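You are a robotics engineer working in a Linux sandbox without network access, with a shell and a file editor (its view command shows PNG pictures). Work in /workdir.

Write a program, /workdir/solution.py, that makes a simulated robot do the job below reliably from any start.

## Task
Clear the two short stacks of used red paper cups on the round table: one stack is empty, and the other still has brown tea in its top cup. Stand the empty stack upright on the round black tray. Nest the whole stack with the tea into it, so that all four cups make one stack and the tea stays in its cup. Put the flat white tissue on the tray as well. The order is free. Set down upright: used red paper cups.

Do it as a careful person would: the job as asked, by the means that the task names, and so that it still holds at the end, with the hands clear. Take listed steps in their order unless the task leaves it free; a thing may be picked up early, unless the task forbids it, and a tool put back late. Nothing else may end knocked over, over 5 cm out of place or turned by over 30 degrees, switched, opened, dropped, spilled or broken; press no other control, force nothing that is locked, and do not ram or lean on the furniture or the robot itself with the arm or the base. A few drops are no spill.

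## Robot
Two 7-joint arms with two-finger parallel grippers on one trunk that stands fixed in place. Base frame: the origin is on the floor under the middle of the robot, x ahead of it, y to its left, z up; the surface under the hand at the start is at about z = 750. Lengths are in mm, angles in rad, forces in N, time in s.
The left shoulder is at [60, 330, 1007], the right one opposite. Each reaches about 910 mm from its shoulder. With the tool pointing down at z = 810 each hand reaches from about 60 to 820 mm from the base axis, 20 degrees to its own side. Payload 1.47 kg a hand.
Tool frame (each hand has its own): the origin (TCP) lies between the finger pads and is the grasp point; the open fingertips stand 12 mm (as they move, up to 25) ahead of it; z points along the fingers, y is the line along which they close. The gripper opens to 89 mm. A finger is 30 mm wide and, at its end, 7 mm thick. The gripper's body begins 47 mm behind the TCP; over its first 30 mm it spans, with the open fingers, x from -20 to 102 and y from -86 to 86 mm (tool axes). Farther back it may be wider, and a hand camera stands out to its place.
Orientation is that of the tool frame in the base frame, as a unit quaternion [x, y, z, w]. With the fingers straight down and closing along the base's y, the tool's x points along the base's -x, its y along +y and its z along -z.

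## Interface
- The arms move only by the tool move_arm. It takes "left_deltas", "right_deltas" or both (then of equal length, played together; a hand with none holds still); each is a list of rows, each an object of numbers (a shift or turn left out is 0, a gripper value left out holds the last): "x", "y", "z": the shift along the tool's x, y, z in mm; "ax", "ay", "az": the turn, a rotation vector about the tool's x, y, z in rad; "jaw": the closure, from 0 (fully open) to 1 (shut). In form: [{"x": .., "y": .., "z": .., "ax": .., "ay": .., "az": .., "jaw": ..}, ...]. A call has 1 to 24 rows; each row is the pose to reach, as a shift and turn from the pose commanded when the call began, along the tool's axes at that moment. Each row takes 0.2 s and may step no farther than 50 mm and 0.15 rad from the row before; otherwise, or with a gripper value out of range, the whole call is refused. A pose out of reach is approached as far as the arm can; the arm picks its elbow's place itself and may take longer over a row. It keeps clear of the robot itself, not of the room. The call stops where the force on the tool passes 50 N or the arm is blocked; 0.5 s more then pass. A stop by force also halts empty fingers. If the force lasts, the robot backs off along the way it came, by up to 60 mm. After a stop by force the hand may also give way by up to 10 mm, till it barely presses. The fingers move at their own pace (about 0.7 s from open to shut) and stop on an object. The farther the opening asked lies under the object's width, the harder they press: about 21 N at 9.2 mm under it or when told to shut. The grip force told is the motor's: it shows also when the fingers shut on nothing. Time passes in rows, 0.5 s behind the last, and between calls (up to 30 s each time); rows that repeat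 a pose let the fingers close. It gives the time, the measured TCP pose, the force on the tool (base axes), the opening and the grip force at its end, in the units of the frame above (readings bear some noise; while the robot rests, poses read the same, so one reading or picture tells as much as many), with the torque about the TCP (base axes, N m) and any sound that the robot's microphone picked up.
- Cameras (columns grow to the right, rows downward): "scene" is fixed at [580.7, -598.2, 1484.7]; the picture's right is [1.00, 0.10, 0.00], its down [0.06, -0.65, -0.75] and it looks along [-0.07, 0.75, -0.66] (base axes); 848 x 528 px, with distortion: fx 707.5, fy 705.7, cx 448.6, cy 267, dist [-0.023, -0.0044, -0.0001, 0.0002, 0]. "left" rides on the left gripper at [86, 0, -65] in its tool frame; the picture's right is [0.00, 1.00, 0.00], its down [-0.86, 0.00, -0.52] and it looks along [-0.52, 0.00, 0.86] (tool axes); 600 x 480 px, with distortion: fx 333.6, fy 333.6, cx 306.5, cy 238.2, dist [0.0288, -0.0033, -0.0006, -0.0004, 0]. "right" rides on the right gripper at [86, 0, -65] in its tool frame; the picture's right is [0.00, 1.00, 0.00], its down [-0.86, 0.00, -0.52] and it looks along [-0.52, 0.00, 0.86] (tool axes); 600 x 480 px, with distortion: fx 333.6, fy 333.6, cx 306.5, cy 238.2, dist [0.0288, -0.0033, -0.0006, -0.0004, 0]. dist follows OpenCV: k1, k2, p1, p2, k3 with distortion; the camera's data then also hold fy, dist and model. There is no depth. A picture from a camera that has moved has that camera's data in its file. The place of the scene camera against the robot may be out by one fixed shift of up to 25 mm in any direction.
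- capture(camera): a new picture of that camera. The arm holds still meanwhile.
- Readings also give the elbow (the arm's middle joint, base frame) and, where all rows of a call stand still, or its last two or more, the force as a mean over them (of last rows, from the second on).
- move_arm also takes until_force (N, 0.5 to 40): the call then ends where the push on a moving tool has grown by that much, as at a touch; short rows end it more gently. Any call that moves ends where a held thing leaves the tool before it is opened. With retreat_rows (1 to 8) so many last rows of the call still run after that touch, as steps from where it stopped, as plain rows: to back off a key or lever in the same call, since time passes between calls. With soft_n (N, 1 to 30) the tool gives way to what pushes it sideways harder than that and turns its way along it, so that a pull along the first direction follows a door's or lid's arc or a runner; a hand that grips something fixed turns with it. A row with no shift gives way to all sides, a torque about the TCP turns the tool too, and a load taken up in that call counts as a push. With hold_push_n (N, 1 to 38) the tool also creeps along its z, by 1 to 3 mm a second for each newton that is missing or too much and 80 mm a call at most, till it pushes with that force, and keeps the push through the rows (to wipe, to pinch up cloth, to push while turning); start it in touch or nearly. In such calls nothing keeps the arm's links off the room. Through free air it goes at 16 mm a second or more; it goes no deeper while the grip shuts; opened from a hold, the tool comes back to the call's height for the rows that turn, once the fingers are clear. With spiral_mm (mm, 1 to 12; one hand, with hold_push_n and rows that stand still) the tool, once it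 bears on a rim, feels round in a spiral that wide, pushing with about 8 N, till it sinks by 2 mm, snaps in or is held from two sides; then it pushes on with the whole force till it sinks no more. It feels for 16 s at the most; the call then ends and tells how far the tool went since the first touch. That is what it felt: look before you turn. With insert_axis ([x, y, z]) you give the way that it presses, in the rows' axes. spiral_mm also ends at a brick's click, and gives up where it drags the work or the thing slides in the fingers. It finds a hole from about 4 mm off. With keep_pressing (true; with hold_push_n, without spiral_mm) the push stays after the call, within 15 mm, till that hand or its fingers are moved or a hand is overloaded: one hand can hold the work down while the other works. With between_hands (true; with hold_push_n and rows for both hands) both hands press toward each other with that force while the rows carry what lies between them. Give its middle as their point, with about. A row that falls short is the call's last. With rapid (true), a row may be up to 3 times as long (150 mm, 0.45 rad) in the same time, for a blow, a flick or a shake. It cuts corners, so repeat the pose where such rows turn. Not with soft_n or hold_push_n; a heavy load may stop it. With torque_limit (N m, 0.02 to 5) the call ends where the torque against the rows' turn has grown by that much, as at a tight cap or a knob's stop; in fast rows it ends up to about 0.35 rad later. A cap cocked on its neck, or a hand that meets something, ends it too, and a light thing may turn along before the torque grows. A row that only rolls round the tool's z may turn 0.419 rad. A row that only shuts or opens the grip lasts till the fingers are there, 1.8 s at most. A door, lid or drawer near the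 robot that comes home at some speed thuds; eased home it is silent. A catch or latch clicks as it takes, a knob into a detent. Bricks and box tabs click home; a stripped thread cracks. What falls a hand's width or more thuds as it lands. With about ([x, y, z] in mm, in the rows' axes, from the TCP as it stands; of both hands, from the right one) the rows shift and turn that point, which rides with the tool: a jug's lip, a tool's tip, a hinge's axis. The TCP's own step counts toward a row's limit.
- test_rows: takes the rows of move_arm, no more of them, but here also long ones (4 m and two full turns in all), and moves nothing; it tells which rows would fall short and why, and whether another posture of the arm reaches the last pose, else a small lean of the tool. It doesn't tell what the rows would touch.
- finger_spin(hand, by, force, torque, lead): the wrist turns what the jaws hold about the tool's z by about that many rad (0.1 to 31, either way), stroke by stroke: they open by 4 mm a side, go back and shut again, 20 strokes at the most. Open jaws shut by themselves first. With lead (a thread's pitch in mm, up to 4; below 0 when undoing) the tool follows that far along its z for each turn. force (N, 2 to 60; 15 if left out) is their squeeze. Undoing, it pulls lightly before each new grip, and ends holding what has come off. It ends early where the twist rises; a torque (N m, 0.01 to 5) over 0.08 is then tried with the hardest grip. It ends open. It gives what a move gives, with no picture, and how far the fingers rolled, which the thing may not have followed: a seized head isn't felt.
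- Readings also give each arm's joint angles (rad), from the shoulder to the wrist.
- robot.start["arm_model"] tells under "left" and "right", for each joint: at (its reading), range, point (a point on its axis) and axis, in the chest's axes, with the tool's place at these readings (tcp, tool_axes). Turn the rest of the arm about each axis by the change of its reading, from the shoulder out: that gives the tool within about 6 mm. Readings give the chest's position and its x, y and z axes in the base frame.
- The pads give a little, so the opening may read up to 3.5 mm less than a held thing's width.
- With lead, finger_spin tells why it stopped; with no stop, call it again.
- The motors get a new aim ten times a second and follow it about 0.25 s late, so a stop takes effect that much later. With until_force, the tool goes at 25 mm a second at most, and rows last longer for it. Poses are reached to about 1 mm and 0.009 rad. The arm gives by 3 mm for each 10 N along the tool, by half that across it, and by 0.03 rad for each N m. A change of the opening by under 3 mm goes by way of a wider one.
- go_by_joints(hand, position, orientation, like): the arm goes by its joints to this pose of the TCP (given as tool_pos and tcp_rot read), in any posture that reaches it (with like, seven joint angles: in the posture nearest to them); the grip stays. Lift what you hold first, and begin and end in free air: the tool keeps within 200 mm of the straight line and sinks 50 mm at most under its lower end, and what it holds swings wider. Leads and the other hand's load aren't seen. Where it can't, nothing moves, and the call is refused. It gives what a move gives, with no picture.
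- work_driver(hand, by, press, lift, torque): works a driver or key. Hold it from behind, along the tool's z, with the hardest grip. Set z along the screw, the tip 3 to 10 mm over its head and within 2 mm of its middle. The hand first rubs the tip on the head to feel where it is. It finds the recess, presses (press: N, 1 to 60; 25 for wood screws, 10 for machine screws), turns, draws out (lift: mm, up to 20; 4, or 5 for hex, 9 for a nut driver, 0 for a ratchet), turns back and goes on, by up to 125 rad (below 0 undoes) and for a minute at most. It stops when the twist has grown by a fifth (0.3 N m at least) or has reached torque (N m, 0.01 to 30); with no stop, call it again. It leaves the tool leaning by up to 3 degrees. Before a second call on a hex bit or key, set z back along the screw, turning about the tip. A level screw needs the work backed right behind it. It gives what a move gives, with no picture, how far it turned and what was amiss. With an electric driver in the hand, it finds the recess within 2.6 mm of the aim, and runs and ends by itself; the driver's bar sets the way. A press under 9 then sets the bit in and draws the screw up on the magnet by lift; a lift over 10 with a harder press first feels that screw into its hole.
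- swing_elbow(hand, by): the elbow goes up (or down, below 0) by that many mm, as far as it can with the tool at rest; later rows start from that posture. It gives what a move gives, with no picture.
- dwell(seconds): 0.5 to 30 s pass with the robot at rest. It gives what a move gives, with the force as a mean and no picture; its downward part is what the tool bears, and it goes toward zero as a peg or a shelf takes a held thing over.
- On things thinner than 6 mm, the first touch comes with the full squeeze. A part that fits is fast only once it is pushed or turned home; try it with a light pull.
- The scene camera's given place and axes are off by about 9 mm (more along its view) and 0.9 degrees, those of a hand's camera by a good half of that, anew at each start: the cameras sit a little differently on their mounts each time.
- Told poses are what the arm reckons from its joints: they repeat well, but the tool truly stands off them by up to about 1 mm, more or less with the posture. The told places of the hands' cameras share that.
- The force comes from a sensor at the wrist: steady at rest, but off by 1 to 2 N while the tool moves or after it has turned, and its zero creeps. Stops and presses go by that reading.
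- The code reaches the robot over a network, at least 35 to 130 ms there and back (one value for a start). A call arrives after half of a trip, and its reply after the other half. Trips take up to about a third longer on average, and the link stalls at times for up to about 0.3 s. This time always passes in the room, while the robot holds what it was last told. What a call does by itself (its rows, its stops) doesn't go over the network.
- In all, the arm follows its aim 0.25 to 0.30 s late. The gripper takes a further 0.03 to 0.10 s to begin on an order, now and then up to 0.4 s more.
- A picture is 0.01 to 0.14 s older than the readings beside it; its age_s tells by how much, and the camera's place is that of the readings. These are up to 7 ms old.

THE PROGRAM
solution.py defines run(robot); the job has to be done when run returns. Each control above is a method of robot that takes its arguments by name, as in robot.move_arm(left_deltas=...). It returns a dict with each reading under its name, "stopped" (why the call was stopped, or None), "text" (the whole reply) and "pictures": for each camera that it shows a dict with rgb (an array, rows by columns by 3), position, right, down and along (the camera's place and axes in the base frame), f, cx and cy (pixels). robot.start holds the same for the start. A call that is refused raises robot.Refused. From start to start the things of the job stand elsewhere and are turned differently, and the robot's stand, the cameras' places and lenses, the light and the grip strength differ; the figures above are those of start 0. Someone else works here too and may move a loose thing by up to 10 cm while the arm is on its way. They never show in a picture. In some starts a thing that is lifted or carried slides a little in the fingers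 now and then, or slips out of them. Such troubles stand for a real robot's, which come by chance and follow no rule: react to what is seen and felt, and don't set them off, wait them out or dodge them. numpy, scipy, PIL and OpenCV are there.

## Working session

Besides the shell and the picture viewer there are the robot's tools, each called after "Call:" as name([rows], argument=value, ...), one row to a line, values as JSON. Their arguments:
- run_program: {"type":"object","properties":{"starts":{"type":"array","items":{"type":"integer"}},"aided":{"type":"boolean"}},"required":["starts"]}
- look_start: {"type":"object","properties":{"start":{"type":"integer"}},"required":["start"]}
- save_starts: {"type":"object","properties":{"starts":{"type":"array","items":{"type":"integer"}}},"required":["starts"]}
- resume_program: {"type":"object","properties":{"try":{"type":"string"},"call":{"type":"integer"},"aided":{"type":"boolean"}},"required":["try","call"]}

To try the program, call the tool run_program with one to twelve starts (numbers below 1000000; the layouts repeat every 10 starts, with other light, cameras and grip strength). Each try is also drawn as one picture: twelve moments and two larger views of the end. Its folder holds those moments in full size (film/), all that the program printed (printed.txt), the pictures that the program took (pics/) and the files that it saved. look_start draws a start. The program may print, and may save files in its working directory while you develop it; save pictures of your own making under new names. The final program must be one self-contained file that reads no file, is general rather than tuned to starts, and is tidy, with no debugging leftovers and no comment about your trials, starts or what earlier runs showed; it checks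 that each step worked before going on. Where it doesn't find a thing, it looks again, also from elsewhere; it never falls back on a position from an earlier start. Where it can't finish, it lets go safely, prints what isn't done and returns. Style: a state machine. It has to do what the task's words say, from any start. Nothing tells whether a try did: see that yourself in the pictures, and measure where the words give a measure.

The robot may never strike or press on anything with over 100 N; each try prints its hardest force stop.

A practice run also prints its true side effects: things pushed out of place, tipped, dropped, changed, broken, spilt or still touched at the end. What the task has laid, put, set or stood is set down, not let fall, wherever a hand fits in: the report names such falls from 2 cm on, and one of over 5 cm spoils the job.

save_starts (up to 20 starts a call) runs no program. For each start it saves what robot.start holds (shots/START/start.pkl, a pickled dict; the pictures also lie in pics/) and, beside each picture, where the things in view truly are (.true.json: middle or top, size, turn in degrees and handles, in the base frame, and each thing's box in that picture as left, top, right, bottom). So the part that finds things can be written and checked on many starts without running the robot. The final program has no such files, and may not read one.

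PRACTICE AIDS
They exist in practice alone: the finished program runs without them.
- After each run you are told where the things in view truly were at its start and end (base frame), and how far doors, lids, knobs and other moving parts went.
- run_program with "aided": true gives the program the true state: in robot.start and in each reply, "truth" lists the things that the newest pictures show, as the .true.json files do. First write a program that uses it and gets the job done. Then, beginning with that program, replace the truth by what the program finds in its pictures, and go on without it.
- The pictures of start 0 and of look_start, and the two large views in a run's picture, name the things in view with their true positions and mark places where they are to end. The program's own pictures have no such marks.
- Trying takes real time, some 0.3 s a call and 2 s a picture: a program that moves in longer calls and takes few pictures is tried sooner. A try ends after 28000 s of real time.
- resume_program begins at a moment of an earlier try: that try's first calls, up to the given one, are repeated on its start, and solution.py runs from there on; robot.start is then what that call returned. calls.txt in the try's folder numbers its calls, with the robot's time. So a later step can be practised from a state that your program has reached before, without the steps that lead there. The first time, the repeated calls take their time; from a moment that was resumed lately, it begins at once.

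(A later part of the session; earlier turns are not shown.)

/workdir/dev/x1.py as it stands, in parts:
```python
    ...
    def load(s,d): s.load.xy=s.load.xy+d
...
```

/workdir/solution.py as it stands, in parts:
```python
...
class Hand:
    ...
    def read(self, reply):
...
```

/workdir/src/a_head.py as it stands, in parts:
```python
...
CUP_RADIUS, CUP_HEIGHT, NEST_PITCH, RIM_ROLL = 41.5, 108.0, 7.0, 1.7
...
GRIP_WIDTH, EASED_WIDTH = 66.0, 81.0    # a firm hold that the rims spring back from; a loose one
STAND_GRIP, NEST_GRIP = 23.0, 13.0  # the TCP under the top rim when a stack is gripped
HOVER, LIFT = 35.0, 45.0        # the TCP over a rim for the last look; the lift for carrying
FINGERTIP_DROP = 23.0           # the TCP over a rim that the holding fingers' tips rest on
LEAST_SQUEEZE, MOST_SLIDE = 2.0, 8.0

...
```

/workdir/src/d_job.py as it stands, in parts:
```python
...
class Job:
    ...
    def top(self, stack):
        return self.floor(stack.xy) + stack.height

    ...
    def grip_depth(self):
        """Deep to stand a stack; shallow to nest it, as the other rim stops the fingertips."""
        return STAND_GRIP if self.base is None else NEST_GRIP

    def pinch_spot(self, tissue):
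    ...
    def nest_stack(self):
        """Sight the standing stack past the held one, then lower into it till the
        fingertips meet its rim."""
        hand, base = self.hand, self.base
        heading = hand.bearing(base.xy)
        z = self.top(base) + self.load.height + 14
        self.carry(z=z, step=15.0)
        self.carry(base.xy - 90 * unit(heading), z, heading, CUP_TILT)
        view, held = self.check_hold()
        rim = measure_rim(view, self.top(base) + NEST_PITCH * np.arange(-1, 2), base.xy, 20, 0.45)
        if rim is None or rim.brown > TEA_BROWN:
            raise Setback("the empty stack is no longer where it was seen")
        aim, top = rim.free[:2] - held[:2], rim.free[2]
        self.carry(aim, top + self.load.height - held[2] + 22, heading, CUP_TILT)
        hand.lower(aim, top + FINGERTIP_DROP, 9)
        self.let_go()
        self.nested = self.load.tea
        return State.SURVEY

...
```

```bash
cd /workdir && cat src/b_see.py; cat dev/build.sh; cat dev/x7.py dev/x7a.py
```

```text
# ------------------------------------------------------------------ seeing

def unit(angle):
    """Level unit vector(s) at an angle from the base's x."""
    return np.stack([np.cos(angle), np.sin(angle)], axis=-1)


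def gap(a, b):
    return float(np.linalg.norm(np.subtract(a[:2], b[:2])))


class View:
    """A hand camera's picture, with the error of its mount taken out."""

    def __init__(self, picture, mount):
        self.rgb = np.asarray(picture["rgb"], np.float32)
        self.pale = self.rgb.min(axis=2)
        self.lens = np.array([[picture["f"], 0, picture["cx"]],
                              [0, picture.get("fy", picture["f"]), picture["cy"]],
                              [0, 0, 1]], float)
        self.dist = np.asarray(picture.get("dist", np.zeros(5)), float)
        self.told_eye = np.asarray(picture["position"], float)
        self.told_axes = np.column_stack([picture[k] for k in ("right", "down", "along")])
        self.eye, self.axes = self.placed(mount)
        self.clear = np.ones(self.pale.shape, np.float32)

    def placed(self, mount):
        """The camera's place and axes for a shift and turn of its mount."""
        return (self.told_eye + self.told_axes @ mount[:3],
                self.told_axes @ Rotation.from_rotvec(mount[3:]).as_matrix())

    def rays(self, xy, z):
        """Directions to points at height z, in the camera's axes."""
        points = np.concatenate([xy, np.full(xy.shape[:-1] + (1,), z)], axis=-1)
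        return (points - self.eye) @ self.axes

    def pixels(self, xy, z):
        rays = self.rays(xy, z)
        depth = np.maximum(rays[..., 2], 1e-3)
        x, y = np.clip(rays[..., 0] / depth, -2, 2), np.clip(rays[..., 1] / depth, -2, 2)
        k1, k2, p1, p2, k3 = self.dist
        r2 = x * x + y * y
        bend = 1 + r2 * (k1 + r2 * (k2 + r2 * k3))
        u = x * bend + 2 * p1 * x * y + p2 * (r2 + 2 * x * x)
        v = y * bend + p1 * (r2 + 2 * y * y) + 2 * p2 * x * y
        return np.stack([self.lens[0, 0] * u + self.lens[0, 2],
                         self.lens[1, 1] * v + self.lens[1, 2]], axis=-1).astype(np.float32)

    def sample(self, image, xy, z):
        """The image's values at a 2-D array of points, and which of them show."""
        where = self.pixels(xy, z)
        return (cv2.remap(image, where, None, cv2.INTER_LINEAR),
                cv2.remap(self.clear, where, None, cv2.INTER_LINEAR) > 0.999)

    def hide(self, xy, top, foot, radius):
        """Leave an upright cylinder out of all later searches."""
        ring = xy + radius * unit(np.linspace(0, 2 * np.pi, 48))
        outline = np.concatenate([self.pixels(ring, top),
                                  self.pixels(xy + 0.7 * (ring - xy), foot)])
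        cv2.fillConvexPoly(self.clear, cv2.convexHull(outline).astype(np.int32), 0)


def grid(centre, half, cell):
    """A square array of level points around a centre."""
    steps = np.arange(-int(half / cell), int(half / cell) + 1) * cell
    return np.stack(np.meshgrid(steps, steps, indexing="ij"), axis=-1) + centre[:2]


def ring_peaks(view, image, z, radius, near, within, cell, sign, least_seen):
    """Likely middles of a disc that is brighter (sign 1) or darker (-1) than
    its surroundings, as (score, xy), best first."""
    inner, outer = radius - 1.5 * cell - 1, radius + 1.5 * cell + 1.5
    border = int(outer / cell) + 1
    size = 2 * int(within / cell) + 1
    points = grid(near, (size // 2 + border + 0.5) * cell, cell)
    values, seen = view.sample(image, points, z)
    values = sign * np.log(cv2.GaussianBlur(values, (0, 0), 0.6) + 8)
    votes, counts = np.zeros((2, size, size), np.float32)
    spokes = unit(np.linspace(0, 2 * np.pi, 64, endpoint=False))
    for spoke in spokes:
        a, b = (tuple(slice(k, k + size) for k in border + np.round(spoke * r / cell).astype(int))
                for r in (inner, outer))
        both = seen[a] & seen[b]
        votes += both * np.clip((values[a] - values[b]) / 0.35, -0.5, 1)
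        counts += both
    score = votes / np.maximum(counts, least_seen * len(spokes))
    score = cv2.GaussianBlur(score, (0, 0), 1.0)
    peaks = np.argwhere((score == ndimage.maximum_filter(score, int(radius / cell))) & (score > 0.4))
    found = [(float(score[i, j]), points[i + border, j + border]) for i, j in peaks]
    return sorted(found, key=lambda peak: -peak[0])[:8]


def circle_through(points):
    """Least-squares circle: middle and radius."""
    mean = points.mean(axis=0)
    p = points - mean
    a, b, c = np.linalg.lstsq(np.column_stack([2 * p, np.ones(len(p))]),
                              (p * p).sum(axis=1), rcond=None)[0]
    return mean + (a, b), float(np.sqrt(c + a * a + b * b))


def trace_ring(view, image, z, middle, radius, band, sign, tolerance):
    """Fit a circle to the edge near a guess. Gives middle, radius, the edge
    points that agree and their share of the whole ring, or None."""
    spokes = unit(np.linspace(0, 2 * np.pi, 120, endpoint=False))
    pick = np.random.default_rng(0)
    for width in (band, 0.6 * band):
        radii = radius + np.linspace(-width, width, 61)
        values, seen = view.sample(image, middle + spokes[:, None] * radii[:, None], z)
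        fall = -sign * ndimage.gaussian_filter1d(values, 3, axis=1, order=1, mode="nearest")
        at = fall.argmax(axis=1)
        rows = np.arange(len(spokes))
        step = sign * (values[rows, np.maximum(at - 12, 0)] - values[rows, np.minimum(at + 12, 60)])
        good = seen.all(axis=1) & (at > 1) & (at < 59) & (step > 0.1 * values[rows, at] + 2)
        edge = (middle + spokes * radii[at, None])[good]
        if len(edge) < 20:
            return None
        best = np.zeros(len(edge), bool)
        for _ in range(40):
            c, r = circle_through(edge[pick.choice(len(edge), 4, replace=False)])
            agree = np.abs(np.linalg.norm(edge - c, axis=1) - r) < tolerance
            if abs(r - radius) < width and agree.sum() > best.sum():
                best = agree
        if best.sum() < 20:
            return None
        edge = edge[best]
        middle, radius = circle_through(edge)
    return middle, radius, edge, len(edge) / len(spokes)


@dataclass
class Rim:
    """The top rim of a stack as one view shows it."""
    xy: np.ndarray      # its middle, if it lies at the height that was expected
    free: np.ndarray    # its middle and top as its known size gives them
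    brown: float        # how brown its depth shows
    score: float
    rays: np.ndarray
    view: View


def inspect_opening(view, xy, z):
    """Whether a disc looks like the inside of a cup, and how brown its darkest
    part is (red over green, with the white lip as 1)."""
    points = grid(xy, CUP_RADIUS, 1.0)
    radius = np.linalg.norm(points - xy, axis=-1)
    colours, seen = view.sample(view.rgb, points, z)
    lip = colours[seen & (radius > CUP_RADIUS - 7) & (radius < CUP_RADIUS - 1)]
    inside = colours[seen & (radius < CUP_RADIUS - 7)]
    if len(lip) < 50 or len(inside) < 50:
        return False, 0.0
    white = np.percentile(lip, 70, axis=0) + 1
    red, green, _ = (inside / white).T
    is_cup = white.min() > 0.65 * white.max() and np.percentile(green, 5) < 0.8
    dark = green <= np.percentile(green, 15)
    return is_cup, float((red[dark].mean() + 0.01) / (green[dark].mean() + 0.01))


def find_rims(view, top, near, within, least_seen=0.6):
    """The cup rims with their top at about that height, best first."""
    z = top - RIM_ROLL
    height = view.eye[2] - z
    cell = float(np.clip(height / 220, 1.0, 2.0))
    rims = []
    for score, xy in ring_peaks(view, view.pale, z, CUP_RADIUS, near, within, cell, 1, least_seen):
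        ring = trace_ring(view, view.pale, z, xy, CUP_RADIUS, 3 + 2 * cell, 1, 0.2 + height / 400)
        if ring is None or ring[3] < 0.6 * least_seen:
            continue
        xy, radius, edge, share = ring
        is_cup, brown = inspect_opening(view, xy, z)
        if is_cup and abs(radius - CUP_RADIUS) < 4.5 and score * share > 0.6 * least_seen:
            free = view.eye + (np.append(xy, z) - view.eye) * CUP_RADIUS / radius + (0, 0, RIM_ROLL)
            rims.append(Rim(xy, free, brown, score * share, view.rays(edge, z), view))
    return sorted(rims, key=lambda rim: -rim.score)


def measure_rim(view, tops, near, within, least_seen=0.6):
    """The one rim near a place whose top is at about one of these heights."""
    found = [rim for top in tops for rim in find_rims(view, top, near, within, least_seen)]
    if not found:
        return None
    rough = max(found, key=lambda rim: rim.score)
    return (find_rims(view, rough.free[2], rough.free[:2], 6, least_seen) or [rough])[0]


def find_held_rim(view, tcp, heading, width):
    """Middle and top of the rim that the fingers squeeze to an oval, or None."""
    arc = unit(np.linspace(-1.9, 1.9, 60))
    across = np.array([unit(heading), unit(heading + np.pi / 2)])
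    middles = grid(tcp, 15, 1.0).reshape(-1, 1, 2)
    best, best_score = None, 0.4
    for top in tcp[2] + np.arange(-16.0, STAND_GRIP + 7):
        inner, outer = (
            view.sample(view.pale, middles + arc * (CUP_RADIUS + grow, width / 2 - 1 + grow) @ across,
                        top - RIM_ROLL)[0] for grow in (-1.0, 1.5))
        scores = np.clip((inner - outer) / (inner + 8) / 0.7, -0.5, 1).mean(axis=1)
        if scores.max() > best_score:
            best, best_score = np.append(middles[scores.argmax(), 0], top), scores.max()
    return best


def find_tray(view, near, within, least_seen=0.45):
    """The middle of the round black tray, or None."""
    z = TRAY_EDGE_Z
    blue = np.ascontiguousarray(view.rgb[..., 2])
    for _, xy in ring_peaks(view, blue, z, TRAY_RADIUS, near, within, 4.0, -1, least_seen):
        ring = trace_ring(view, blue, z, xy, TRAY_RADIUS, 14, -1, 2.0)
        if ring is None or ring[3] < 0.55 * least_seen or abs(ring[1] - TRAY_RADIUS) > 12:
            continue
        xy, _, edge, _ = ring
        points = grid(xy, TRAY_RADIUS + 60, 4.0)
        radius = np.linalg.norm(points - xy, axis=-1)
        values, seen = view.sample(blue, points, z)
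        floor = values[seen & (radius < TRAY_RADIUS - 20)]
        table = values[seen & (radius > TRAY_RADIUS + 20)]
        if len(floor) > 200 and len(table) > 200 and np.percentile(floor, 40) < 0.75 * np.median(table):
            return xy
    return None


def tray_in_place(view, tray):
    """Whether the short arc of the tray's edge that a low view shows is where it was."""
    blue = np.ascontiguousarray(view.rgb[..., 2])
    peaks = ring_peaks(view, blue, TRAY_EDGE_Z, TRAY_RADIUS, tray, 120, 4.0, -1, 0.15)
    return any(gap(xy, tray) < 25 and score > 0.85 * peaks[0][0] for score, xy in peaks)


@dataclass
class Tissue:
    points: np.ndarray  # all of it that shows
    depth: np.ndarray   # how far each point lies inside its outline
    whole: bool         # whether none of it runs out of the picture

    @property
    def middle(self):
        return self.points.mean(axis=0)


def find_tissue(view, near, within, least_share=CRUMPLED_SHARE):
    """The white, sharply bounded patch that covers at least that share of a
    spread tissue, or None."""
    cell = 2.0
    points = grid(near, within + TISSUE_HANG, cell)
    values, seen = view.sample(view.pale, points, TABLE_Z + TRAY_FLOOR)
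    seen &= points[..., 0] > TABLE_NEAR_EDGE
    seen &= view.pixels(points, TABLE_Z)[..., 1] < BODY_ROW * len(view.pale)
    dull, white = np.percentile(view.pale, [35, 99.8])
    values = cv2.GaussianBlur(values, (0, 0), 0.6)
    sharpness = 1 - ndimage.minimum_filter(values, 5) / (ndimage.maximum_filter(values, 5) + 1)
    inland = ndimage.binary_erosion(seen, iterations=3)
    disc = cv2.getStructuringElement(cv2.MORPH_ELLIPSE, (7, 7))
    best, best_score = None, 0.0
    for level in np.linspace(dull, white, 9)[2:-1]:
        bright = cv2.morphologyEx(((values > level) & seen).astype(np.uint8), cv2.MORPH_OPEN, disc)
        count, labels, stats, _ = cv2.connectedComponentsWithStats(bright)
        for label in range(1, count):
            share = stats[label, cv2.CC_STAT_AREA] * cell ** 2 / TISSUE_SIDE ** 2
            if not least_share < share < 1.35:
                continue
            patch = ndimage.binary_fill_holes(labels == label)
            border = ndimage.binary_dilation(patch) & ~patch
            if (inland[border].mean() < 0.4 or gap(points[patch].mean(axis=0), near) > within
                    or np.median(values[patch]) < max(1.6 * dull, 0.66 * white)):
                continue
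            edge = np.percentile(sharpness[border & inland], [15, 30, 50]).mean()
            if edge > 0.3 and edge * share ** 0.5 > best_score:
                best, best_score = (patch, inland[border].mean() > 0.95), edge * share ** 0.5
    if best is None:
        return None
    patch, whole = best
    return Tissue(points[patch], ndimage.distance_transform_edt(patch)[patch] * cell, whole)


def fit_mount(rims, top):
    """The error of a camera's mount from several views of one rim at a known
    height, and the worst disagreement that is left between them."""
    def circles(mount):
        found = []
        for rim in rims:
            eye, axes = rim.view.placed(mount)
            rays = rim.rays @ axes.T
            xy, radius = circle_through(eye[:2] + rays[:, :2] * (top - RIM_ROLL - eye[2]) / rays[:, 2:])
            found.append((*xy, radius))
        found = np.array(found)
        return found[:, :2] - found[:, :2].mean(axis=0), found[:, 2] - CUP_RADIUS

    def misfit(mount):
        offsets, sizes = circles(mount)
        return np.concatenate([offsets.ravel() / 0.5, sizes / 0.35, mount[:3] / 6.0, mount[3:] / 0.007])

    mount = least_squares(misfit, np.zeros(6), x_scale=[1, 1, 1, 0.002, 0.002, 0.002]).x
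    return mount, float(np.abs(circles(mount)[0]).max())
#!/bin/bash
cd /workdir
cat src/a_head.py src/b_see.py src/c_move.py src/d_job.py > solution.py
[ "$1" = dev ] && cat dev/wrap.py >> solution.py
[ -n "$2" ] && cat dev/$2 >> solution.py
python -m py_compile solution.py && wc -l solution.py
# ---- drill: nest and un-nest many times (aided), log how the pile moves on release
_K={}
def _tr():
    t=_T[0]; t=t['things'] if isinstance(t,dict) else t
    g=lambda n:[o for o in t if o['name'].startswith(n)]
    lows=g('used paper')
    if not _K: _K['e'],_K['t']=sorted(lows,key=lambda o:o['centre'][1])
    elif len(lows)==2:
        a,b=lows
        if gap(a['centre'],b['centre'])<40: _K['e'],_K['t']=sorted(lows,key=lambda o:o['centre'][2])
        else: _K['t'],_K['e']=sorted(lows,key=lambda o:o['centre'][0]) if _K.get('stood') else sorted(lows,key=lambda o:-o['centre'][1])
    if g('round tray'): _K['tray']=g('round tray')[0]
    def top(name,low):
        if g(name): return g(name)[0]
        o=dict(low); o['centre']=[*low['centre'][:2],low['centre'][2]+7]; return o
    emp=dict(top('lips',_K['e'])); emp['yaw']=_K['e'].get('yaw')
    return top('paper',_K['t']),emp,_K['tray'],[_K['e'],_K['t']]
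def _c(o): return np.array(o['centre'],float)
def run(robot):
    out=open('drill.txt','w')
    def say(*a): print(*a,file=out);out.flush()
    rng=np.random.default_rng(int(abs(robot.start['pictures']['scene']['position'][0])*10))
    job=Job(robot); h=job.hands[1]; job.hands[0].unwind(); job.hands[0].move((560,330),1130,deg(-60),deg(35)); h.unwind()
    tea,emp,tray,_=_tr(); home=_c(tea)[:2]; tray=_c(tray)[:2]
    def free(): h.grip(81); h.grip(89)
    def take(xy,z,hd,tilt,w):
        h.move(xy,max(z+45,h.pos[2]),hd,tilt,step=45.); h.move(xy,z+12,hd,tilt,step=30.); h.move(xy,z,hd,tilt,step=6.); h.grip(w)
    h.travel(_c(emp)[:2],960,deg(87),CUP_TILT); take(_c(emp)[:2],865-23,deg(87),CUP_TILT,66); h.move(z=890,step=12.)
    spot=tray-100*unit(h.bearing(tray)); h.move(spot,890,h.bearing(spot),CUP_TILT,step=20.); h.lower(spot,869-22,8); free(); h.rise()
    _K['stood']=True
    k0=int(rng.integers(len(POL)))
    for k in range(CYCLES):
        name,w,depth,tilt,rel=POL[(k+k0)%len(POL)]; tilt=deg(tilt)
        tea,emp,_,_=_tr(); xy=_c(tea)[:2]
        take(xy,865-depth,h.bearing(xy)+rng.uniform(-.2,.2),tilt,w); h.move(z=865-depth+45,step=11.); h.move(z=869+115+27-depth,step=15.)
        b=_c(emp)[:2]; hd=h.bearing(b); off=rng.uniform(-1,1,2)*(OFF,1.2); 
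        h.move(b,None,hd,tilt,step=20.)
        tea,emp,_,lows=_tr(); rim=_c(tea)[2]+54-h.pos[2]
        if _c(tea)[2]<900 or max(_c(o)[2] for o in lows)<900: say(name,'LOST',_c(tea),[_c(o) for o in lows]); break
        aim=b-(_c(tea)[:2]-h.pos[:2])+off[0]*unit(hd)+off[1]*unit(hd+np.pi/2)
        tip=15*np.sin(tilt)+18*np.cos(tilt)
        h.move(aim,869+tip+30,hd,tilt,step=15.)
        try: h.lower(aim,869+tip,14)
        except Setback as e: say(name,'lower',e)
        tea,emp,_,_=_tr(); b0,t0,a0,tl=_c(emp),_c(tea),emp.get('yaw'),tea.get('tilt'); wz=(h.width,h.squeeze,h.pos[2])
        rel(h); h.move(z=960,step=18.); h.read(robot.dwell(seconds=1.0))
        tea,emp,_,_=_tr(); e=(_c(emp)-b0)[:2]
        say(name,'off %.1f %.1f rim %.0f drop %.0f tilt %s w %.1f f %.1f z %.0f | shift %.0f %.0f spin %s z %.0f tilt %s'%(*off,rim,t0[2]-829.5,tl,*wz,e@unit(hd),e@unit(hd+np.pi/2),None if a0 is None else round((emp['yaw']-a0+180)%360-180),_c(tea)[2],tea.get('tilt')))
        if tea.get('tilt',0)>10 or k==CYCLES-1: break
        for dz in (0,-1,1.5,-2,3,-3,0):
            tea,emp,_,_=_tr(); p=_c(emp)[:2]; hd=h.bearing(p); tl=deg(25)
            z=883+15*np.sin(tl)+17*np.cos(tl)-14+dz
            take(p,z,hd,tl,68); h.move(p,z+7,step=3.5)
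            tea,emp,_,lows=_tr(); zs=sorted(_c(o)[2] for o in lows)
            if _c(emp)[2]<817 and zs[-1]>824.5 and _c(tea)[2]-zs[-1]<9.5:
                h.move(p,z+30,step=8.); tea,emp,_,lows=_tr()
                if max(_c(o)[2] for o in lows)>845 and _c(emp)[2]<817: break
            h.move(p,z+1,step=5.); free()
        else: say('no unnest'); break
        h.move(p,z+125,step=15.); h.move(home,None,h.bearing(home),tl,step=25.)
        tea,emp,_,lows=_tr()
        if _c(tea)[2]-max(_c(o)[2] for o in lows)>10: say('unnest lost'); break
        zt=h.pos[2]-(_c(tea)[2]-811); h.move(home,zt+8,step=20.); h.move(home,zt+0.5,step=3.); free()
        tea,emp,_,_=_tr()
        if gap(_c(emp),spot)>30:
            b=_c(emp)[:2]; h.rise(); take(b,869-23,h.bearing(b),CUP_TILT,68); h.move(z=865,step=10.); h.move(spot,step=15.); h.lower(spot,869-22,8); free(); h.rise()
def r_std(h): h.grip(81); h.grip(89)
def r_ramp(h):
    h.play([{'jaw':jaw_for(w)} for w in np.linspace(66,72,13)[1:]]); h.grip(81); h.grip(89)
def r_pin(h):
    h.move(z=h.pos[2]-3.5,step=1.5); h.play([{'jaw':jaw_for(max(73.5,h.width+3.5))}]*8); h.grip(81); h.grip(89)
CYCLES,OFF=14,2.5
POL=[('short+pin',66,6,25,r_pin),('short',66,6,25,r_std),('short+pin',66,6,25,r_pin),('pin',66,13,25,r_pin)]
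```

```bash
cd /workdir && cp -r src src_v3 && python - <<'E'
import re
def sub(f,a,b):
    s=open(f).read(); assert s.count(a)==1,(f,a); open(f,'w').write(s.replace(a,b))
sub('src/a_head.py',"STAND_GRIP, NEST_GRIP = 23.0, 13.0  # the TCP under the top rim when a stack is gripped",
 "STAND_GRIP, NEST_GRIP = 23.0, 2.0   # the TCP under the top rim when a stack of two is gripped")
sub('src/a_head.py',"LEAST_SQUEEZE, MOST_SLIDE = 2.0, 8.0","LEAST_SQUEEZE, MOST_SLIDE = 2.0, 7.0")
sub('src/d_job.py','''        """Deep to stand a stack; shallow to nest it, as the other rim stops the fingertips."""
        return STAND_GRIP if self.base is None else NEST_GRIP
''','''        """Deep to stand a stack. To nest it, just past its lowest rim: the other stack's
        rim stops the fingertips, and the cups have to settle the rest of the way alone."""
        return STAND_GRIP if self.base is None else NEST_GRIP + (self.load.cups - 2) * NEST_PITCH
''')
sub('src/d_job.py',"z = self.top(base) + self.load.height + 14","z = self.top(base) + self.load.height - self.grip_depth() + 18")
sub('src/d_job.py',"top + self.load.height - held[2] + 22","top + self.load.height - held[2] + 16")
E
dev/build.sh && awk 'length>115' solution.py | wc -l; cat dev/jump.py dev/held.py dev/wrap.py
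```

```text
970 solution.py
0
# shift of the standing stack between the survey before nesting and the one after it
import sys,json,glob,os,numpy as np
from PIL import Image
import importlib.util
from multiprocessing import Pool
sp=importlib.util.spec_from_file_location('s','/workdir/final_v3.py');S=importlib.util.module_from_spec(sp);sys.modules['s']=S;sp.loader.exec_module(S)
def one(d):
    fs=[]
    for f in sorted(glob.glob(d+'/pics/*_right.json')):
        j=json.load(open(f))
        if j['position'][2]>1150 and j['position'][0]>540 and not f.endswith('000_right.json'): fs.append((f,j))
    if len(fs)<2: return os.path.basename(d)[9:]+':?'
    p=[]
    for (f,j),top in zip(fs[-2:],(869,883)):
        j['rgb']=np.array(Image.open(f[:-5]+'.png').convert('RGB')); v=S.View(j,np.zeros(6))
        r=[r for r in S.find_rims(v,top,v.eye,200) if r.xy[0]>560]
        if not r: return os.path.basename(d)[9:]+':none'
        p.append(r[0].xy)
    h=np.arctan2(p[0][1]+330,p[0][0]-60); e=p[1]-p[0]
    return '%s:%+.0f,%+.0f'%(os.path.basename(d)[9:],e@S.unit(h),e@S.unit(h+np.pi/2))
print('  '.join(Pool(4).map(one,sys.argv[1:])))
# held rim from the saved pictures of clean runs (mount error not removed: compare within one hand and start)
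import sys,json,glob,os,numpy as np
from PIL import Image
sys.path.insert(0,'/workdir')
import importlib.util
sp=importlib.util.spec_from_file_location('s','/workdir/final_v3.py');S=importlib.util.module_from_spec(sp);sys.modules['s']=S;sp.loader.exec_module(S)
for d in sys.argv[1:]:
    out=[]
    for f in sorted(glob.glob(d+'/pics/*.json')):
        if 'scene' in f: continue
        j=json.load(open(f)); j['rgb']=np.array(Image.open(f[:-5]+'.png').convert('RGB'))
        if 'position' not in j: continue
        r,dn,al=(np.array(j[k]) for k in('right','down','along'))
        M=np.array([[0,1,0],[-.857,0,-.515],[-.515,0,.857]]).T
        A=np.column_stack([r,dn,al])@M.T
        tcp=np.array(j['position'])-A@[86,0,-65]
        hd=np.arctan2(A[0,1],-A[1,1])
        if j['rgb'][400:460,230:380].min(axis=2).mean()<90: continue
        v=S.View(j,np.zeros(6)); h=S.find_held_rim(v,tcp,hd,69.5)
        if h is not None and abs(np.degrees(np.arctan2(A[2,0],-A[2,2]))-25)<3: out.append('%s z%.0f:%+.0f'%(os.path.basename(f)[:5],tcp[2],h[2]-tcp[2]))
    print(os.path.basename(d),' | '.join(out))


# ---- development wrapper
import pickle as _pk, time as _time
_LOG=open('log.txt','w')
np.set_printoptions(precision=1,suppress=True,linewidth=200)
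_T=[None];_N=[0];_ST=['']
def _say(*a): print(*a,file=_LOG);_LOG.flush()
def _brief(t):
    if not t: return ''
    if isinstance(t,dict): t=t['things']
    s=''
    for o in t:
        k={'used paper cup':'low','used tissue':'tis','paper cup of cold tea':'tea','lipstick-stained paper cup':'emp','round tray':'tray'}.get(o['name'])
        if k and 'centre' in o: s+=' %s%s%s'%(k,[int(v) for v in o['centre']],('/%d'%o['tilt'] if o.get('tilt') else ''))
    return s.replace(', ',',')
_read=Hand.read
def _r(s,rep):
    _read(s,rep);_T[0]=rep.get('truth')
    _say('  ',s.name[0],rep['time'],s.pos,np.degrees([s.heading,s.tilt]),'w',s.width,s.squeeze,'Fz',rep[s.name+'_ft_force'][2],(rep.get('stopped') or '')[:90].replace('the force on the tool changed by as much as was asked','touch'),'SOUND '+rep['text'][rep['text'].find('sound'):][:60] if 'sound' in rep.get('text','') else '',_brief(_T[0]))
Hand.read=_r
def _look(s):
    rep=s.robot.capture(camera=s.name);p=dict(rep['pictures'][s.name]);v=View(p,s.mount);rgb=p.pop('rgb');_N[0]+=1
    _pk.dump(dict(pic=p,png=cv2.imencode('.png',rgb)[1],truth=rep.get('truth'),cam=s.name,pose=(s.pos,s.axes),width=s.width,mount=s.mount,heading=s.heading),open('v%02d_%s.pkl'%(_N[0],_ST[0]),'wb'))
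    _say('   look',_N[0]);return v
Hand.look=_look
def _wrap(n):
    f=getattr(Job,n)
    def g(s):
        _ST[0]=n;_say(n.upper())
        try: r=f(s)
        except Exception as e: _say('!!',repr(e));raise
        if n=='survey' and s.tissue: _say('  => tray',s.tray,'tissue',s.tissue.middle,len(s.tissue.points)*4,'r98',np.percentile(np.linalg.norm(s.tissue.points-s.tray,axis=1),98).round(),[(k.xy,k.tea) for k in s.stacks])
        return r
    setattr(Job,n,g)
for _n in State:
    if hasattr(Job,_n.name.lower()): _wrap(_n.name.lower())
def _spy(n,show):
    f=globals()[n]
    def g(*a,**k):
        r=f(*a,**k);_say('     ',n,None if r is None else show(r,a));return r
    globals()[n]=g
_spy('measure_rim',lambda r,a:'%s s%.2f b%.2f'%(r.free,r.score,r.brown))
_spy('find_held_rim',lambda r,a:r-a[1])
_spy('find_tray',lambda r,a:r)
_spy('find_tissue',lambda r,a:(r.middle,len(r.points)*4,bool(r.whole)))
_spy('fit_mount',lambda r,a:(r[0][:3],np.degrees(r[0][3:]),round(r[1],2)))
```

Call:
run_program(starts=[800,801,802,803,804,805,806,807,808,809,810,811])

```text
start 800: the program ran to its end; ended at 141 s after 81 calls; force stops 0; side effects: none; picture: runs/062_start800/film.png
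truly, at the start (base frame, mm): used paper cup middle [420.0, -46.0, 804.0], turned 15.0 degrees; round tray middle [753.0, 113.0, 762.0], turned -6.0 degrees; used paper cup middle [413.0, 52.0, 804.0], turned 120.0 degrees; cup a top [420.0, -46.0, 764.0], turned -90.0 degrees; used tissue middle [365.0, 246.0, 750.0], its own corners [[270.0, 341.0, 750.0], [270.0, 151.0, 750.0], [460.0, 151.0, 750.0], [460.0, 341.0, 750.0]], 100% lying open; lipstick-stained paper cup middle [420.0, -46.0, 811.0], turned -90.0 degrees; paper cup of cold tea middle [413.0, 52.0, 811.0], turned -90.0 degrees
truly, at the end (base frame, mm): used paper cup middle [672.0, 51.0, 808.0], turned -42.0 degrees; round tray middle [753.0, 113.0, 762.0], turned -6.0 degrees; used paper cup middle [672.0, 52.0, 822.0], turned 104.0 degrees; cup a top [672.0, 52.0, 768.0], turned -147.0 degrees; used tissue middle [782.0, 112.0, 768.0], its own corners [[711.0, 153.0, 780.0], [750.0, 27.0, 754.0], [866.0, 161.0, 754.0], [832.0, 61.0, 754.0]], 43% lying open
Done.

start 801: the program ran to its end; ended at 157 s after 82 calls; force stops 0; side effects: none; picture: runs/062_start801/film.png
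truly, at the start (base frame, mm): used paper cup middle [470.0, -46.0, 804.0], turned 15.0 degrees; round tray middle [776.0, -9.0, 762.0], turned 14.0 degrees; used paper cup middle [463.0, 52.0, 804.0], turned 120.0 degrees; cup a top [470.0, -46.0, 764.0], turned -90.0 degrees; used tissue middle [415.0, 246.0, 750.0], its own corners [[320.0, 341.0, 750.0], [320.0, 151.0, 750.0], [510.0, 151.0, 750.0], [510.0, 341.0, 750.0]], 100% lying open; lipstick-stained paper cup middle [470.0, -46.0, 811.0], turned -90.0 degrees; paper cup of cold tea middle [463.0, 52.0, 811.0], turned -90.0 degrees
truly, at the end (base frame, mm): used paper cup middle [696.0, -47.0, 808.0], turned -46.0 degrees; round tray middle [776.0, -9.0, 762.0], turned 14.0 degrees; used paper cup middle [696.0, -47.0, 822.0], turned 104.0 degrees; cup a top [696.0, -47.0, 768.0], turned -150.0 degrees; used tissue middle [812.0, -16.0, 766.0], its own corners [[754.0, 11.0, 764.0], [768.0, -96.0, 755.0], [891.0, -71.0, 754.0], [806.0, 46.0, 763.0]], 41% lying open
Done.

start 802: the program ran to its end; ended at 140 s after 82 calls; force stops 0; side effects: none; picture: runs/062_start802/film.png
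truly, at the start (base frame, mm): used paper cup middle [420.0, -46.0, 804.0], turned 15.0 degrees; round tray middle [735.0, 112.0, 762.0], turned -167.0 degrees; used paper cup middle [413.0, 52.0, 804.0], turned 120.0 degrees; cup a top [420.0, -46.0, 764.0], turned -90.0 degrees; used tissue middle [365.0, 246.0, 750.0], its own corners [[270.0, 341.0, 750.0], [270.0, 151.0, 750.0], [460.0, 151.0, 750.0], [460.0, 341.0, 750.0]], 100% lying open; paper cup of cold tea middle [413.0, 52.0, 811.0], turned -90.0 degrees; lipstick-stained paper cup middle [420.0, -46.0, 811.0], turned -90.0 degrees
truly, at the end (base frame, mm): used paper cup middle [659.0, 109.0, 808.0], turned -38.0 degrees; round tray middle [735.0, 112.0, 762.0], turned -167.0 degrees; used paper cup middle [659.0, 109.0, 822.0], turned 107.0 degrees; cup a top [659.0, 109.0, 768.0], turned -143.0 degrees; used tissue middle [772.0, 88.0, 767.0], its own corners [[726.0, 103.0, 761.0], [764.0, 90.0, 763.0], [780.0, 25.0, 754.0], [865.0, 120.0, 758.0]], 28% lying open
Done.

start 803: the program ran to its end; ended at 153 s after 82 calls; force stops 0; side effects: none; picture: runs/062_start803/film.png
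truly, at the start (base frame, mm): used paper cup middle [420.0, -46.0, 804.0], turned 15.0 degrees; round tray middle [712.0, -4.0, 762.0], turned -113.0 degrees; used paper cup middle [413.0, 52.0, 804.0], turned 120.0 degrees; cup a top [420.0, -46.0, 764.0], turned -90.0 degrees; used tissue middle [365.0, 246.0, 750.0], its own corners [[270.0, 341.0, 750.0], [270.0, 151.0, 750.0], [460.0, 151.0, 750.0], [460.0, 341.0, 750.0]], 100% lying open; lipstick-stained paper cup middle [420.0, -46.0, 811.0], turned -90.0 degrees; paper cup of cold tea middle [413.0, 52.0, 811.0], turned -90.0 degrees
truly, at the end (base frame, mm): used paper cup middle [638.0, -44.0, 808.0], turned -36.0 degrees; round tray middle [712.0, -4.0, 762.0], turned -113.0 degrees; used paper cup middle [637.0, -44.0, 822.0], turned 98.0 degrees; cup a top [637.0, -44.0, 768.0], turned -142.0 degrees; used tissue middle [753.0, 0.0, 768.0], its own corners [[694.0, 37.0, 778.0], [698.0, -77.0, 755.0], [806.0, 17.0, 757.0], [803.0, -44.0, 763.0]], 39% lying open
Done.

start 804: the program ran to its end; ended at 148 s after 82 calls; force stops 0; side effects: none; picture: runs/062_start804/film.png
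truly, at the start (base frame, mm): used paper cup middle [420.0, -46.0, 804.0], turned 15.0 degrees; round tray middle [683.0, 32.0, 762.0], turned -175.0 degrees; used paper cup middle [413.0, 52.0, 804.0], turned 120.0 degrees; cup a top [420.0, -46.0, 764.0], turned -90.0 degrees; used tissue middle [365.0, 246.0, 750.0], its own corners [[270.0, 341.0, 750.0], [270.0, 151.0, 750.0], [460.0, 151.0, 750.0], [460.0, 341.0, 750.0]], 100% lying open; lipstick-stained paper cup middle [420.0, -46.0, 811.0], turned -90.0 degrees; paper cup of cold tea middle [413.0, 52.0, 811.0], turned -90.0 degrees
truly, at the end (base frame, mm): used paper cup middle [600.0, 7.0, 808.0], turned -44.0 degrees; round tray middle [683.0, 32.0, 762.0], turned -175.0 degrees; used paper cup middle [600.0, 7.0, 822.0], turned 105.0 degrees; cup a top [600.0, 7.0, 768.0], turned -149.0 degrees; used tissue middle [723.0, 45.0, 767.0], its own corners [[659.0, 145.0, 765.0], [687.0, -13.0, 760.0], [768.0, 15.0, 757.0], [815.0, 45.0, 754.0]], 55% lying open
Done.

start 805: the program ran to its end; ended at 152 s after 82 calls; force stops 0; side effects: none; picture: runs/062_start805/film.png
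truly, at the start (base frame, mm): used paper cup middle [470.0, -46.0, 804.0], turned 15.0 degrees; round tray middle [777.0, -38.0, 762.0], turned -4.0 degrees; used paper cup middle [463.0, 52.0, 804.0], turned 120.0 degrees; cup a top [470.0, -46.0, 764.0], turned -90.0 degrees; used tissue middle [415.0, 246.0, 750.0], its own corners [[320.0, 341.0, 750.0], [320.0, 151.0, 750.0], [510.0, 151.0, 750.0], [510.0, 341.0, 750.0]], 100% lying open; paper cup of cold tea middle [463.0, 52.0, 811.0], turned -90.0 degrees; lipstick-stained paper cup middle [470.0, -46.0, 811.0], turned -90.0 degrees
truly, at the end (base frame, mm): used paper cup middle [704.0, -66.0, 808.0], turned -47.0 degrees; round tray middle [777.0, -38.0, 762.0], turned -4.0 degrees; used paper cup middle [703.0, -66.0, 822.0], turned 102.0 degrees; cup a top [704.0, -66.0, 768.0], turned -152.0 degrees; used tissue middle [823.0, -22.0, 766.0], its own corners [[793.0, 67.0, 783.0], [756.0, -94.0, 755.0], [881.0, -18.0, 758.0], [865.0, -58.0, 761.0]], 49% lying open
Done.

start 806: the program ran to its end; ended at 140 s after 82 calls; force stops 0; side effects: none; picture: runs/062_start806/film.png
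truly, at the start (base frame, mm): used paper cup middle [420.0, -46.0, 804.0], turned 15.0 degrees; round tray middle [718.0, 67.0, 762.0], turned -102.0 degrees; used paper cup middle [413.0, 52.0, 804.0], turned 120.0 degrees; cup a top [420.0, -46.0, 764.0], turned -90.0 degrees; used tissue middle [365.0, 246.0, 750.0], its own corners [[270.0, 341.0, 750.0], [270.0, 151.0, 750.0], [460.0, 151.0, 750.0], [460.0, 341.0, 750.0]], 100% lying open; lipstick-stained paper cup middle [420.0, -46.0, 811.0], turned -90.0 degrees; paper cup of cold tea middle [413.0, 52.0, 811.0], turned -90.0 degrees
truly, at the end (base frame, mm): used paper cup middle [651.0, -6.0, 808.0], turned -45.0 degrees; round tray middle [718.0, 67.0, 762.0], turned -102.0 degrees; used paper cup middle [651.0, -6.0, 822.0], turned 100.0 degrees; cup a top [651.0, -6.0, 768.0], turned -150.0 degrees; used tissue middle [743.0, 61.0, 769.0], its own corners [[669.0, 124.0, 768.0], [747.0, -4.0, 755.0], [735.0, 18.0, 755.0], [840.0, 56.0, 754.0]], 38% lying open
Done.

start 807: the program ran to its end; ended at 137 s after 81 calls; force stops 0; side effects: none; picture: runs/062_start807/film.png
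truly, at the start (base frame, mm): used paper cup middle [420.0, -46.0, 804.0], turned 15.0 degrees; round tray middle [714.0, 111.0, 762.0], turned -70.0 degrees; used paper cup middle [413.0, 52.0, 804.0], turned 120.0 degrees; cup a top [420.0, -46.0, 764.0], turned -90.0 degrees; used tissue middle [365.0, 246.0, 750.0], its own corners [[270.0, 341.0, 750.0], [270.0, 151.0, 750.0], [460.0, 151.0, 750.0], [460.0, 341.0, 750.0]], 100% lying open; lipstick-stained paper cup middle [420.0, -46.0, 811.0], turned -90.0 degrees; paper cup of cold tea middle [413.0, 52.0, 811.0], turned -90.0 degrees
truly, at the end (base frame, mm): used paper cup middle [653.0, 32.0, 808.0], turned -42.0 degrees; round tray middle [714.0, 111.0, 762.0], turned -70.0 degrees; used paper cup middle [653.0, 32.0, 822.0], turned 103.0 degrees; cup a top [653.0, 32.0, 768.0], turned -148.0 degrees; used tissue middle [750.0, 114.0, 768.0], its own corners [[674.0, 145.0, 774.0], [742.0, 33.0, 755.0], [844.0, 127.0, 754.0], [806.0, 130.0, 756.0]], 40% lying open
Done.

start 808: the program ran to its end; ended at 263 s after 132 calls; force stops 0; side effects: none; picture: runs/062_start808/film.png
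truly, at the start (base frame, mm): used paper cup middle [470.0, 4.0, 804.0], turned 15.0 degrees; round tray middle [762.0, -100.0, 762.0], turned -165.0 degrees; used paper cup middle [463.0, 102.0, 804.0], turned 120.0 degrees; cup a top [470.0, 4.0, 764.0], turned -90.0 degrees; used tissue middle [415.0, 296.0, 750.0], its own corners [[320.0, 391.0, 750.0], [320.0, 201.0, 750.0], [510.0, 201.0, 750.0], [510.0, 391.0, 750.0]], 100% lying open; paper cup of cold tea middle [463.0, 102.0, 811.0], turned -90.0 degrees; lipstick-stained paper cup middle [470.0, 4.0, 811.0], turned -90.0 degrees
truly, at the end (base frame, mm): used paper cup middle [692.0, -141.0, 808.0], turned -47.0 degrees; round tray middle [762.0, -100.0, 762.0], turned -165.0 degrees; used paper cup middle [692.0, -141.0, 822.0], turned 89.0 degrees; cup a top [692.0, -141.0, 768.0], turned -152.0 degrees; used tissue middle [785.0, -93.0, 765.0], its own corners [[769.0, -27.0, 802.0], [741.0, -121.0, 755.0], [760.0, -147.0, 754.0], [840.0, -51.0, 777.0]], 35% lying open
CARRY_TISSUE: the tray is no longer where it was seen
CARRY_TISSUE: the tray is no longer where it was seen
Done.

start 809: the program ran to its end; ended at 142 s after 82 calls; force stops 0; side effects: none; picture: runs/062_start809/film.png
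truly, at the start (base frame, mm): used paper cup middle [420.0, -46.0, 804.0], turned 15.0 degrees; round tray middle [742.0, 54.0, 762.0], turned 175.0 degrees; used paper cup middle [413.0, 52.0, 804.0], turned 120.0 degrees; cup a top [420.0, -46.0, 764.0], turned -90.0 degrees; used tissue middle [365.0, 246.0, 750.0], its own corners [[270.0, 341.0, 750.0], [270.0, 151.0, 750.0], [460.0, 151.0, 750.0], [460.0, 341.0, 750.0]], 100% lying open; lipstick-stained paper cup middle [420.0, -46.0, 811.0], turned -90.0 degrees; paper cup of cold tea middle [413.0, 52.0, 811.0], turned -90.0 degrees
truly, at the end (base frame, mm): used paper cup middle [670.0, 2.0, 808.0], turned -42.0 degrees; round tray middle [742.0, 54.0, 762.0], turned 175.0 degrees; used paper cup middle [670.0, 2.0, 822.0], turned 100.0 degrees; cup a top [670.0, 2.0, 768.0], turned -148.0 degrees; used tissue middle [784.0, 67.0, 767.0], its own corners [[701.0, 45.0, 754.0], [728.0, -28.0, 755.0], [890.0, 62.0, 754.0], [804.0, 137.0, 755.0]], 55% lying open
Done.

start 810: the program ran to its end; ended at 153 s after 82 calls; force stops 0; side effects: none; picture: runs/062_start810/film.png
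truly, at the start (base frame, mm): used paper cup middle [420.0, -46.0, 804.0], turned 15.0 degrees; round tray middle [753.0, 113.0, 762.0], turned -6.0 degrees; used paper cup middle [413.0, 52.0, 804.0], turned 120.0 degrees; used tissue middle [365.0, 246.0, 750.0], its own corners [[270.0, 341.0, 750.0], [270.0, 151.0, 750.0], [460.0, 151.0, 750.0], [460.0, 341.0, 750.0]], 100% lying open; lipstick-stained paper cup middle [420.0, -46.0, 811.0], turned -90.0 degrees; paper cup of cold tea middle [413.0, 52.0, 811.0], turned -90.0 degrees
truly, at the end (base frame, mm): used paper cup middle [686.0, 77.0, 808.0], turned -39.0 degrees; round tray middle [753.0, 113.0, 762.0], turned -6.0 degrees; used paper cup middle [686.0, 77.0, 822.0], turned 103.0 degrees; cup a top [686.0, 77.0, 768.0], turned -144.0 degrees; used tissue middle [794.0, 128.0, 764.0], its own corners [[690.0, 164.0, 762.0], [808.0, 65.0, 758.0], [888.0, 76.0, 754.0], [832.0, 184.0, 795.0]], 51% lying open
Done.

start 811: the program ran to its end; ended at 146 s after 82 calls; force stops 0; side effects: none; picture: runs/062_start811/film.png
truly, at the start (base frame, mm): used paper cup middle [470.0, -46.0, 804.0], turned 15.0 degrees; round tray middle [776.0, -9.0, 762.0], turned 14.0 degrees; used paper cup middle [463.0, 52.0, 804.0], turned 120.0 degrees; cup a top [470.0, -46.0, 764.0], turned -90.0 degrees; used tissue middle [415.0, 246.0, 750.0], its own corners [[320.0, 341.0, 750.0], [320.0, 151.0, 750.0], [510.0, 151.0, 750.0], [510.0, 341.0, 750.0]], 100% lying open; lipstick-stained paper cup middle [470.0, -46.0, 811.0], turned -90.0 degrees; paper cup of cold tea middle [463.0, 52.0, 811.0], turned -90.0 degrees
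truly, at the end (base frame, mm): used paper cup middle [699.0, -5.0, 808.0], turned -42.0 degrees; round tray middle [776.0, -9.0, 762.0], turned 14.0 degrees; used paper cup middle [698.0, -5.0, 822.0], turned 105.0 degrees; cup a top [698.0, -5.0, 768.0], turned -147.0 degrees; used tissue middle [817.0, -24.0, 768.0], its own corners [[778.0, -15.0, 770.0], [797.0, -61.0, 772.0], [858.0, -84.0, 755.0], [908.0, 28.0, 760.0]], 33% lying open
Done.
```

```bash
cd /workdir; python dev/jump.py runs/062_*; python dev/held.py runs/062_*; ls runs/062_start808/pics | grep png | tr '\n' ' '; grep -n capture runs/062_start808/calls.txt | head -30
```

```text
800:-2,+0  801:-2,-0  802:-3,-1  803:-1,-1  804:-0,-1  805:-1,+0  806:-1,+0  807:+0,-1  808:-0,-1  809:-3,+0  810:-2,-1  811:-1,-1
062_start800 054_r z899:-16 | 059_r z884:+8 | 062_r z885:+9 | 078_r z899:-16 | 083_r z904:-14 | 087_r z999:-13
062_start801 046_r z924:-16 | 048_r z926:-16 | 054_r z900:-4 | 059_r z885:+27 | 078_r z899:-4 | 082_r z906:+5 | 086_r z1000:+4
062_start802 044_r z924:-16 | 053_r z901:-15 | 058_r z885:+15 | 061_r z885:+16 | 077_r z900:-13 | 082_r z906:-7 | 086_r z999:-6
062_start803 046_r z925:-16 | 049_r z926:-16 | 055_r z899:-9 | 060_r z884:+17 | 062_r z884:+17 | 078_r z900:-10 | 083_r z905:-5 | 086_r z1001:-4
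062_start804 046_r z925:-16 | 049_r z926:-16 | 055_r z899:-15 | 060_r z885:+15 | 062_r z885:+15 | 078_r z900:-14 | 083_r z905:-8 | 086_r z1000:-8
062_start805 045_r z925:-16 | 048_r z926:-15 | 054_r z900:-10 | 059_r z885:+20 | 061_r z885:+20 | 077_r z900:-9 | 082_r z904:-1 | 086_r z1000:-2
062_start806 045_r z925:-16 | 048_r z925:-16 | 054_r z900:-4 | 059_r z885:+26 | 061_r z884:+27 | 077_r z900:-4 | 082_r z906:+6 | 086_r z999:+6
062_start807 044_r z925:-16 | 047_r z926:-16 | 053_r z900:-14 | 058_r z885:+15 | 060_r z884:+15 | 076_r z900:-14 | 081_r z907:-6 | 085_r z1000:-6
062_start808 109_r z925:-16 | 121_r z884:+17 | 123_r z884:+17 | 138_r z902:-11 | 142_r z904:-2 | 146_r z999:-3
062_start809 046_r z924:-16 | 049_r z925:-16 | 055_r z900:-8 | 060_r z885:+20 | 062_r z884:+20 | 078_r z899:-9 | 083_r z905:-1 | 087_r z999:-2
062_start810 045_r z925:-16 | 048_r z925:-16 | 054_r z901:-11 | 059_r z885:+18 | 063_r z885:+18 | 079_r z900:-9 | 084_r z906:-4 | 087_r z999:-4
062_start811 048_r z926:-16 | 078_r z900:-8 | 083_r z906:-2 | 086_r z1000:-2
000_left.png 000_right.png 000_scene.png 005_left.png 007_left.png 010_left.png 012_left.png 024_left.png 038_left.png 040_left.png 043_left.png 045_left.png 057_left.png 070_left.png 073_left.png 075_left.png 077_left.png 089_left.png 096_left.png 098_left.png 101_left.png 104_right.png 107_right.png 109_right.png 111_right.png 114_right.png 116_right.png 121_right.png 123_right.png 131_right.png 133_right.png 136_right.png 138_right.png 142_right.png 146_right.png 155_right.png 157_right.png 159_right.png 4:4 9.2 s capture
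6:6 11.4 s capture
8:8 14.3 s capture
10:10 16.1 s capture
19:19 49.9 s capture
29:29 69.3 s capture
31:31 72.4 s capture
33:33 76.0 s capture
35:35 77.7 s capture
44:44 107.3 s capture
54:54 127.0 s capture
56:56 130.1 s capture
58:58 133.7 s capture
60:60 135.4 s capture
69:69 160.1 s capture
75:75 172.9 s capture
77:77 175.5 s capture
79:79 179.2 s capture
82:82 187.6 s capture
84:84 191.0 s capture
86:86 192.3 s capture
88:88 195.3 s capture
91:91 198.8 s capture
93:93 200.6 s capture
97:97 206.5 s capture
99:99 210.7 s capture
106:106 221.7 s capture
108:108 224.3 s capture
110:110 227.3 s capture
112:112 229.0 s capture
```

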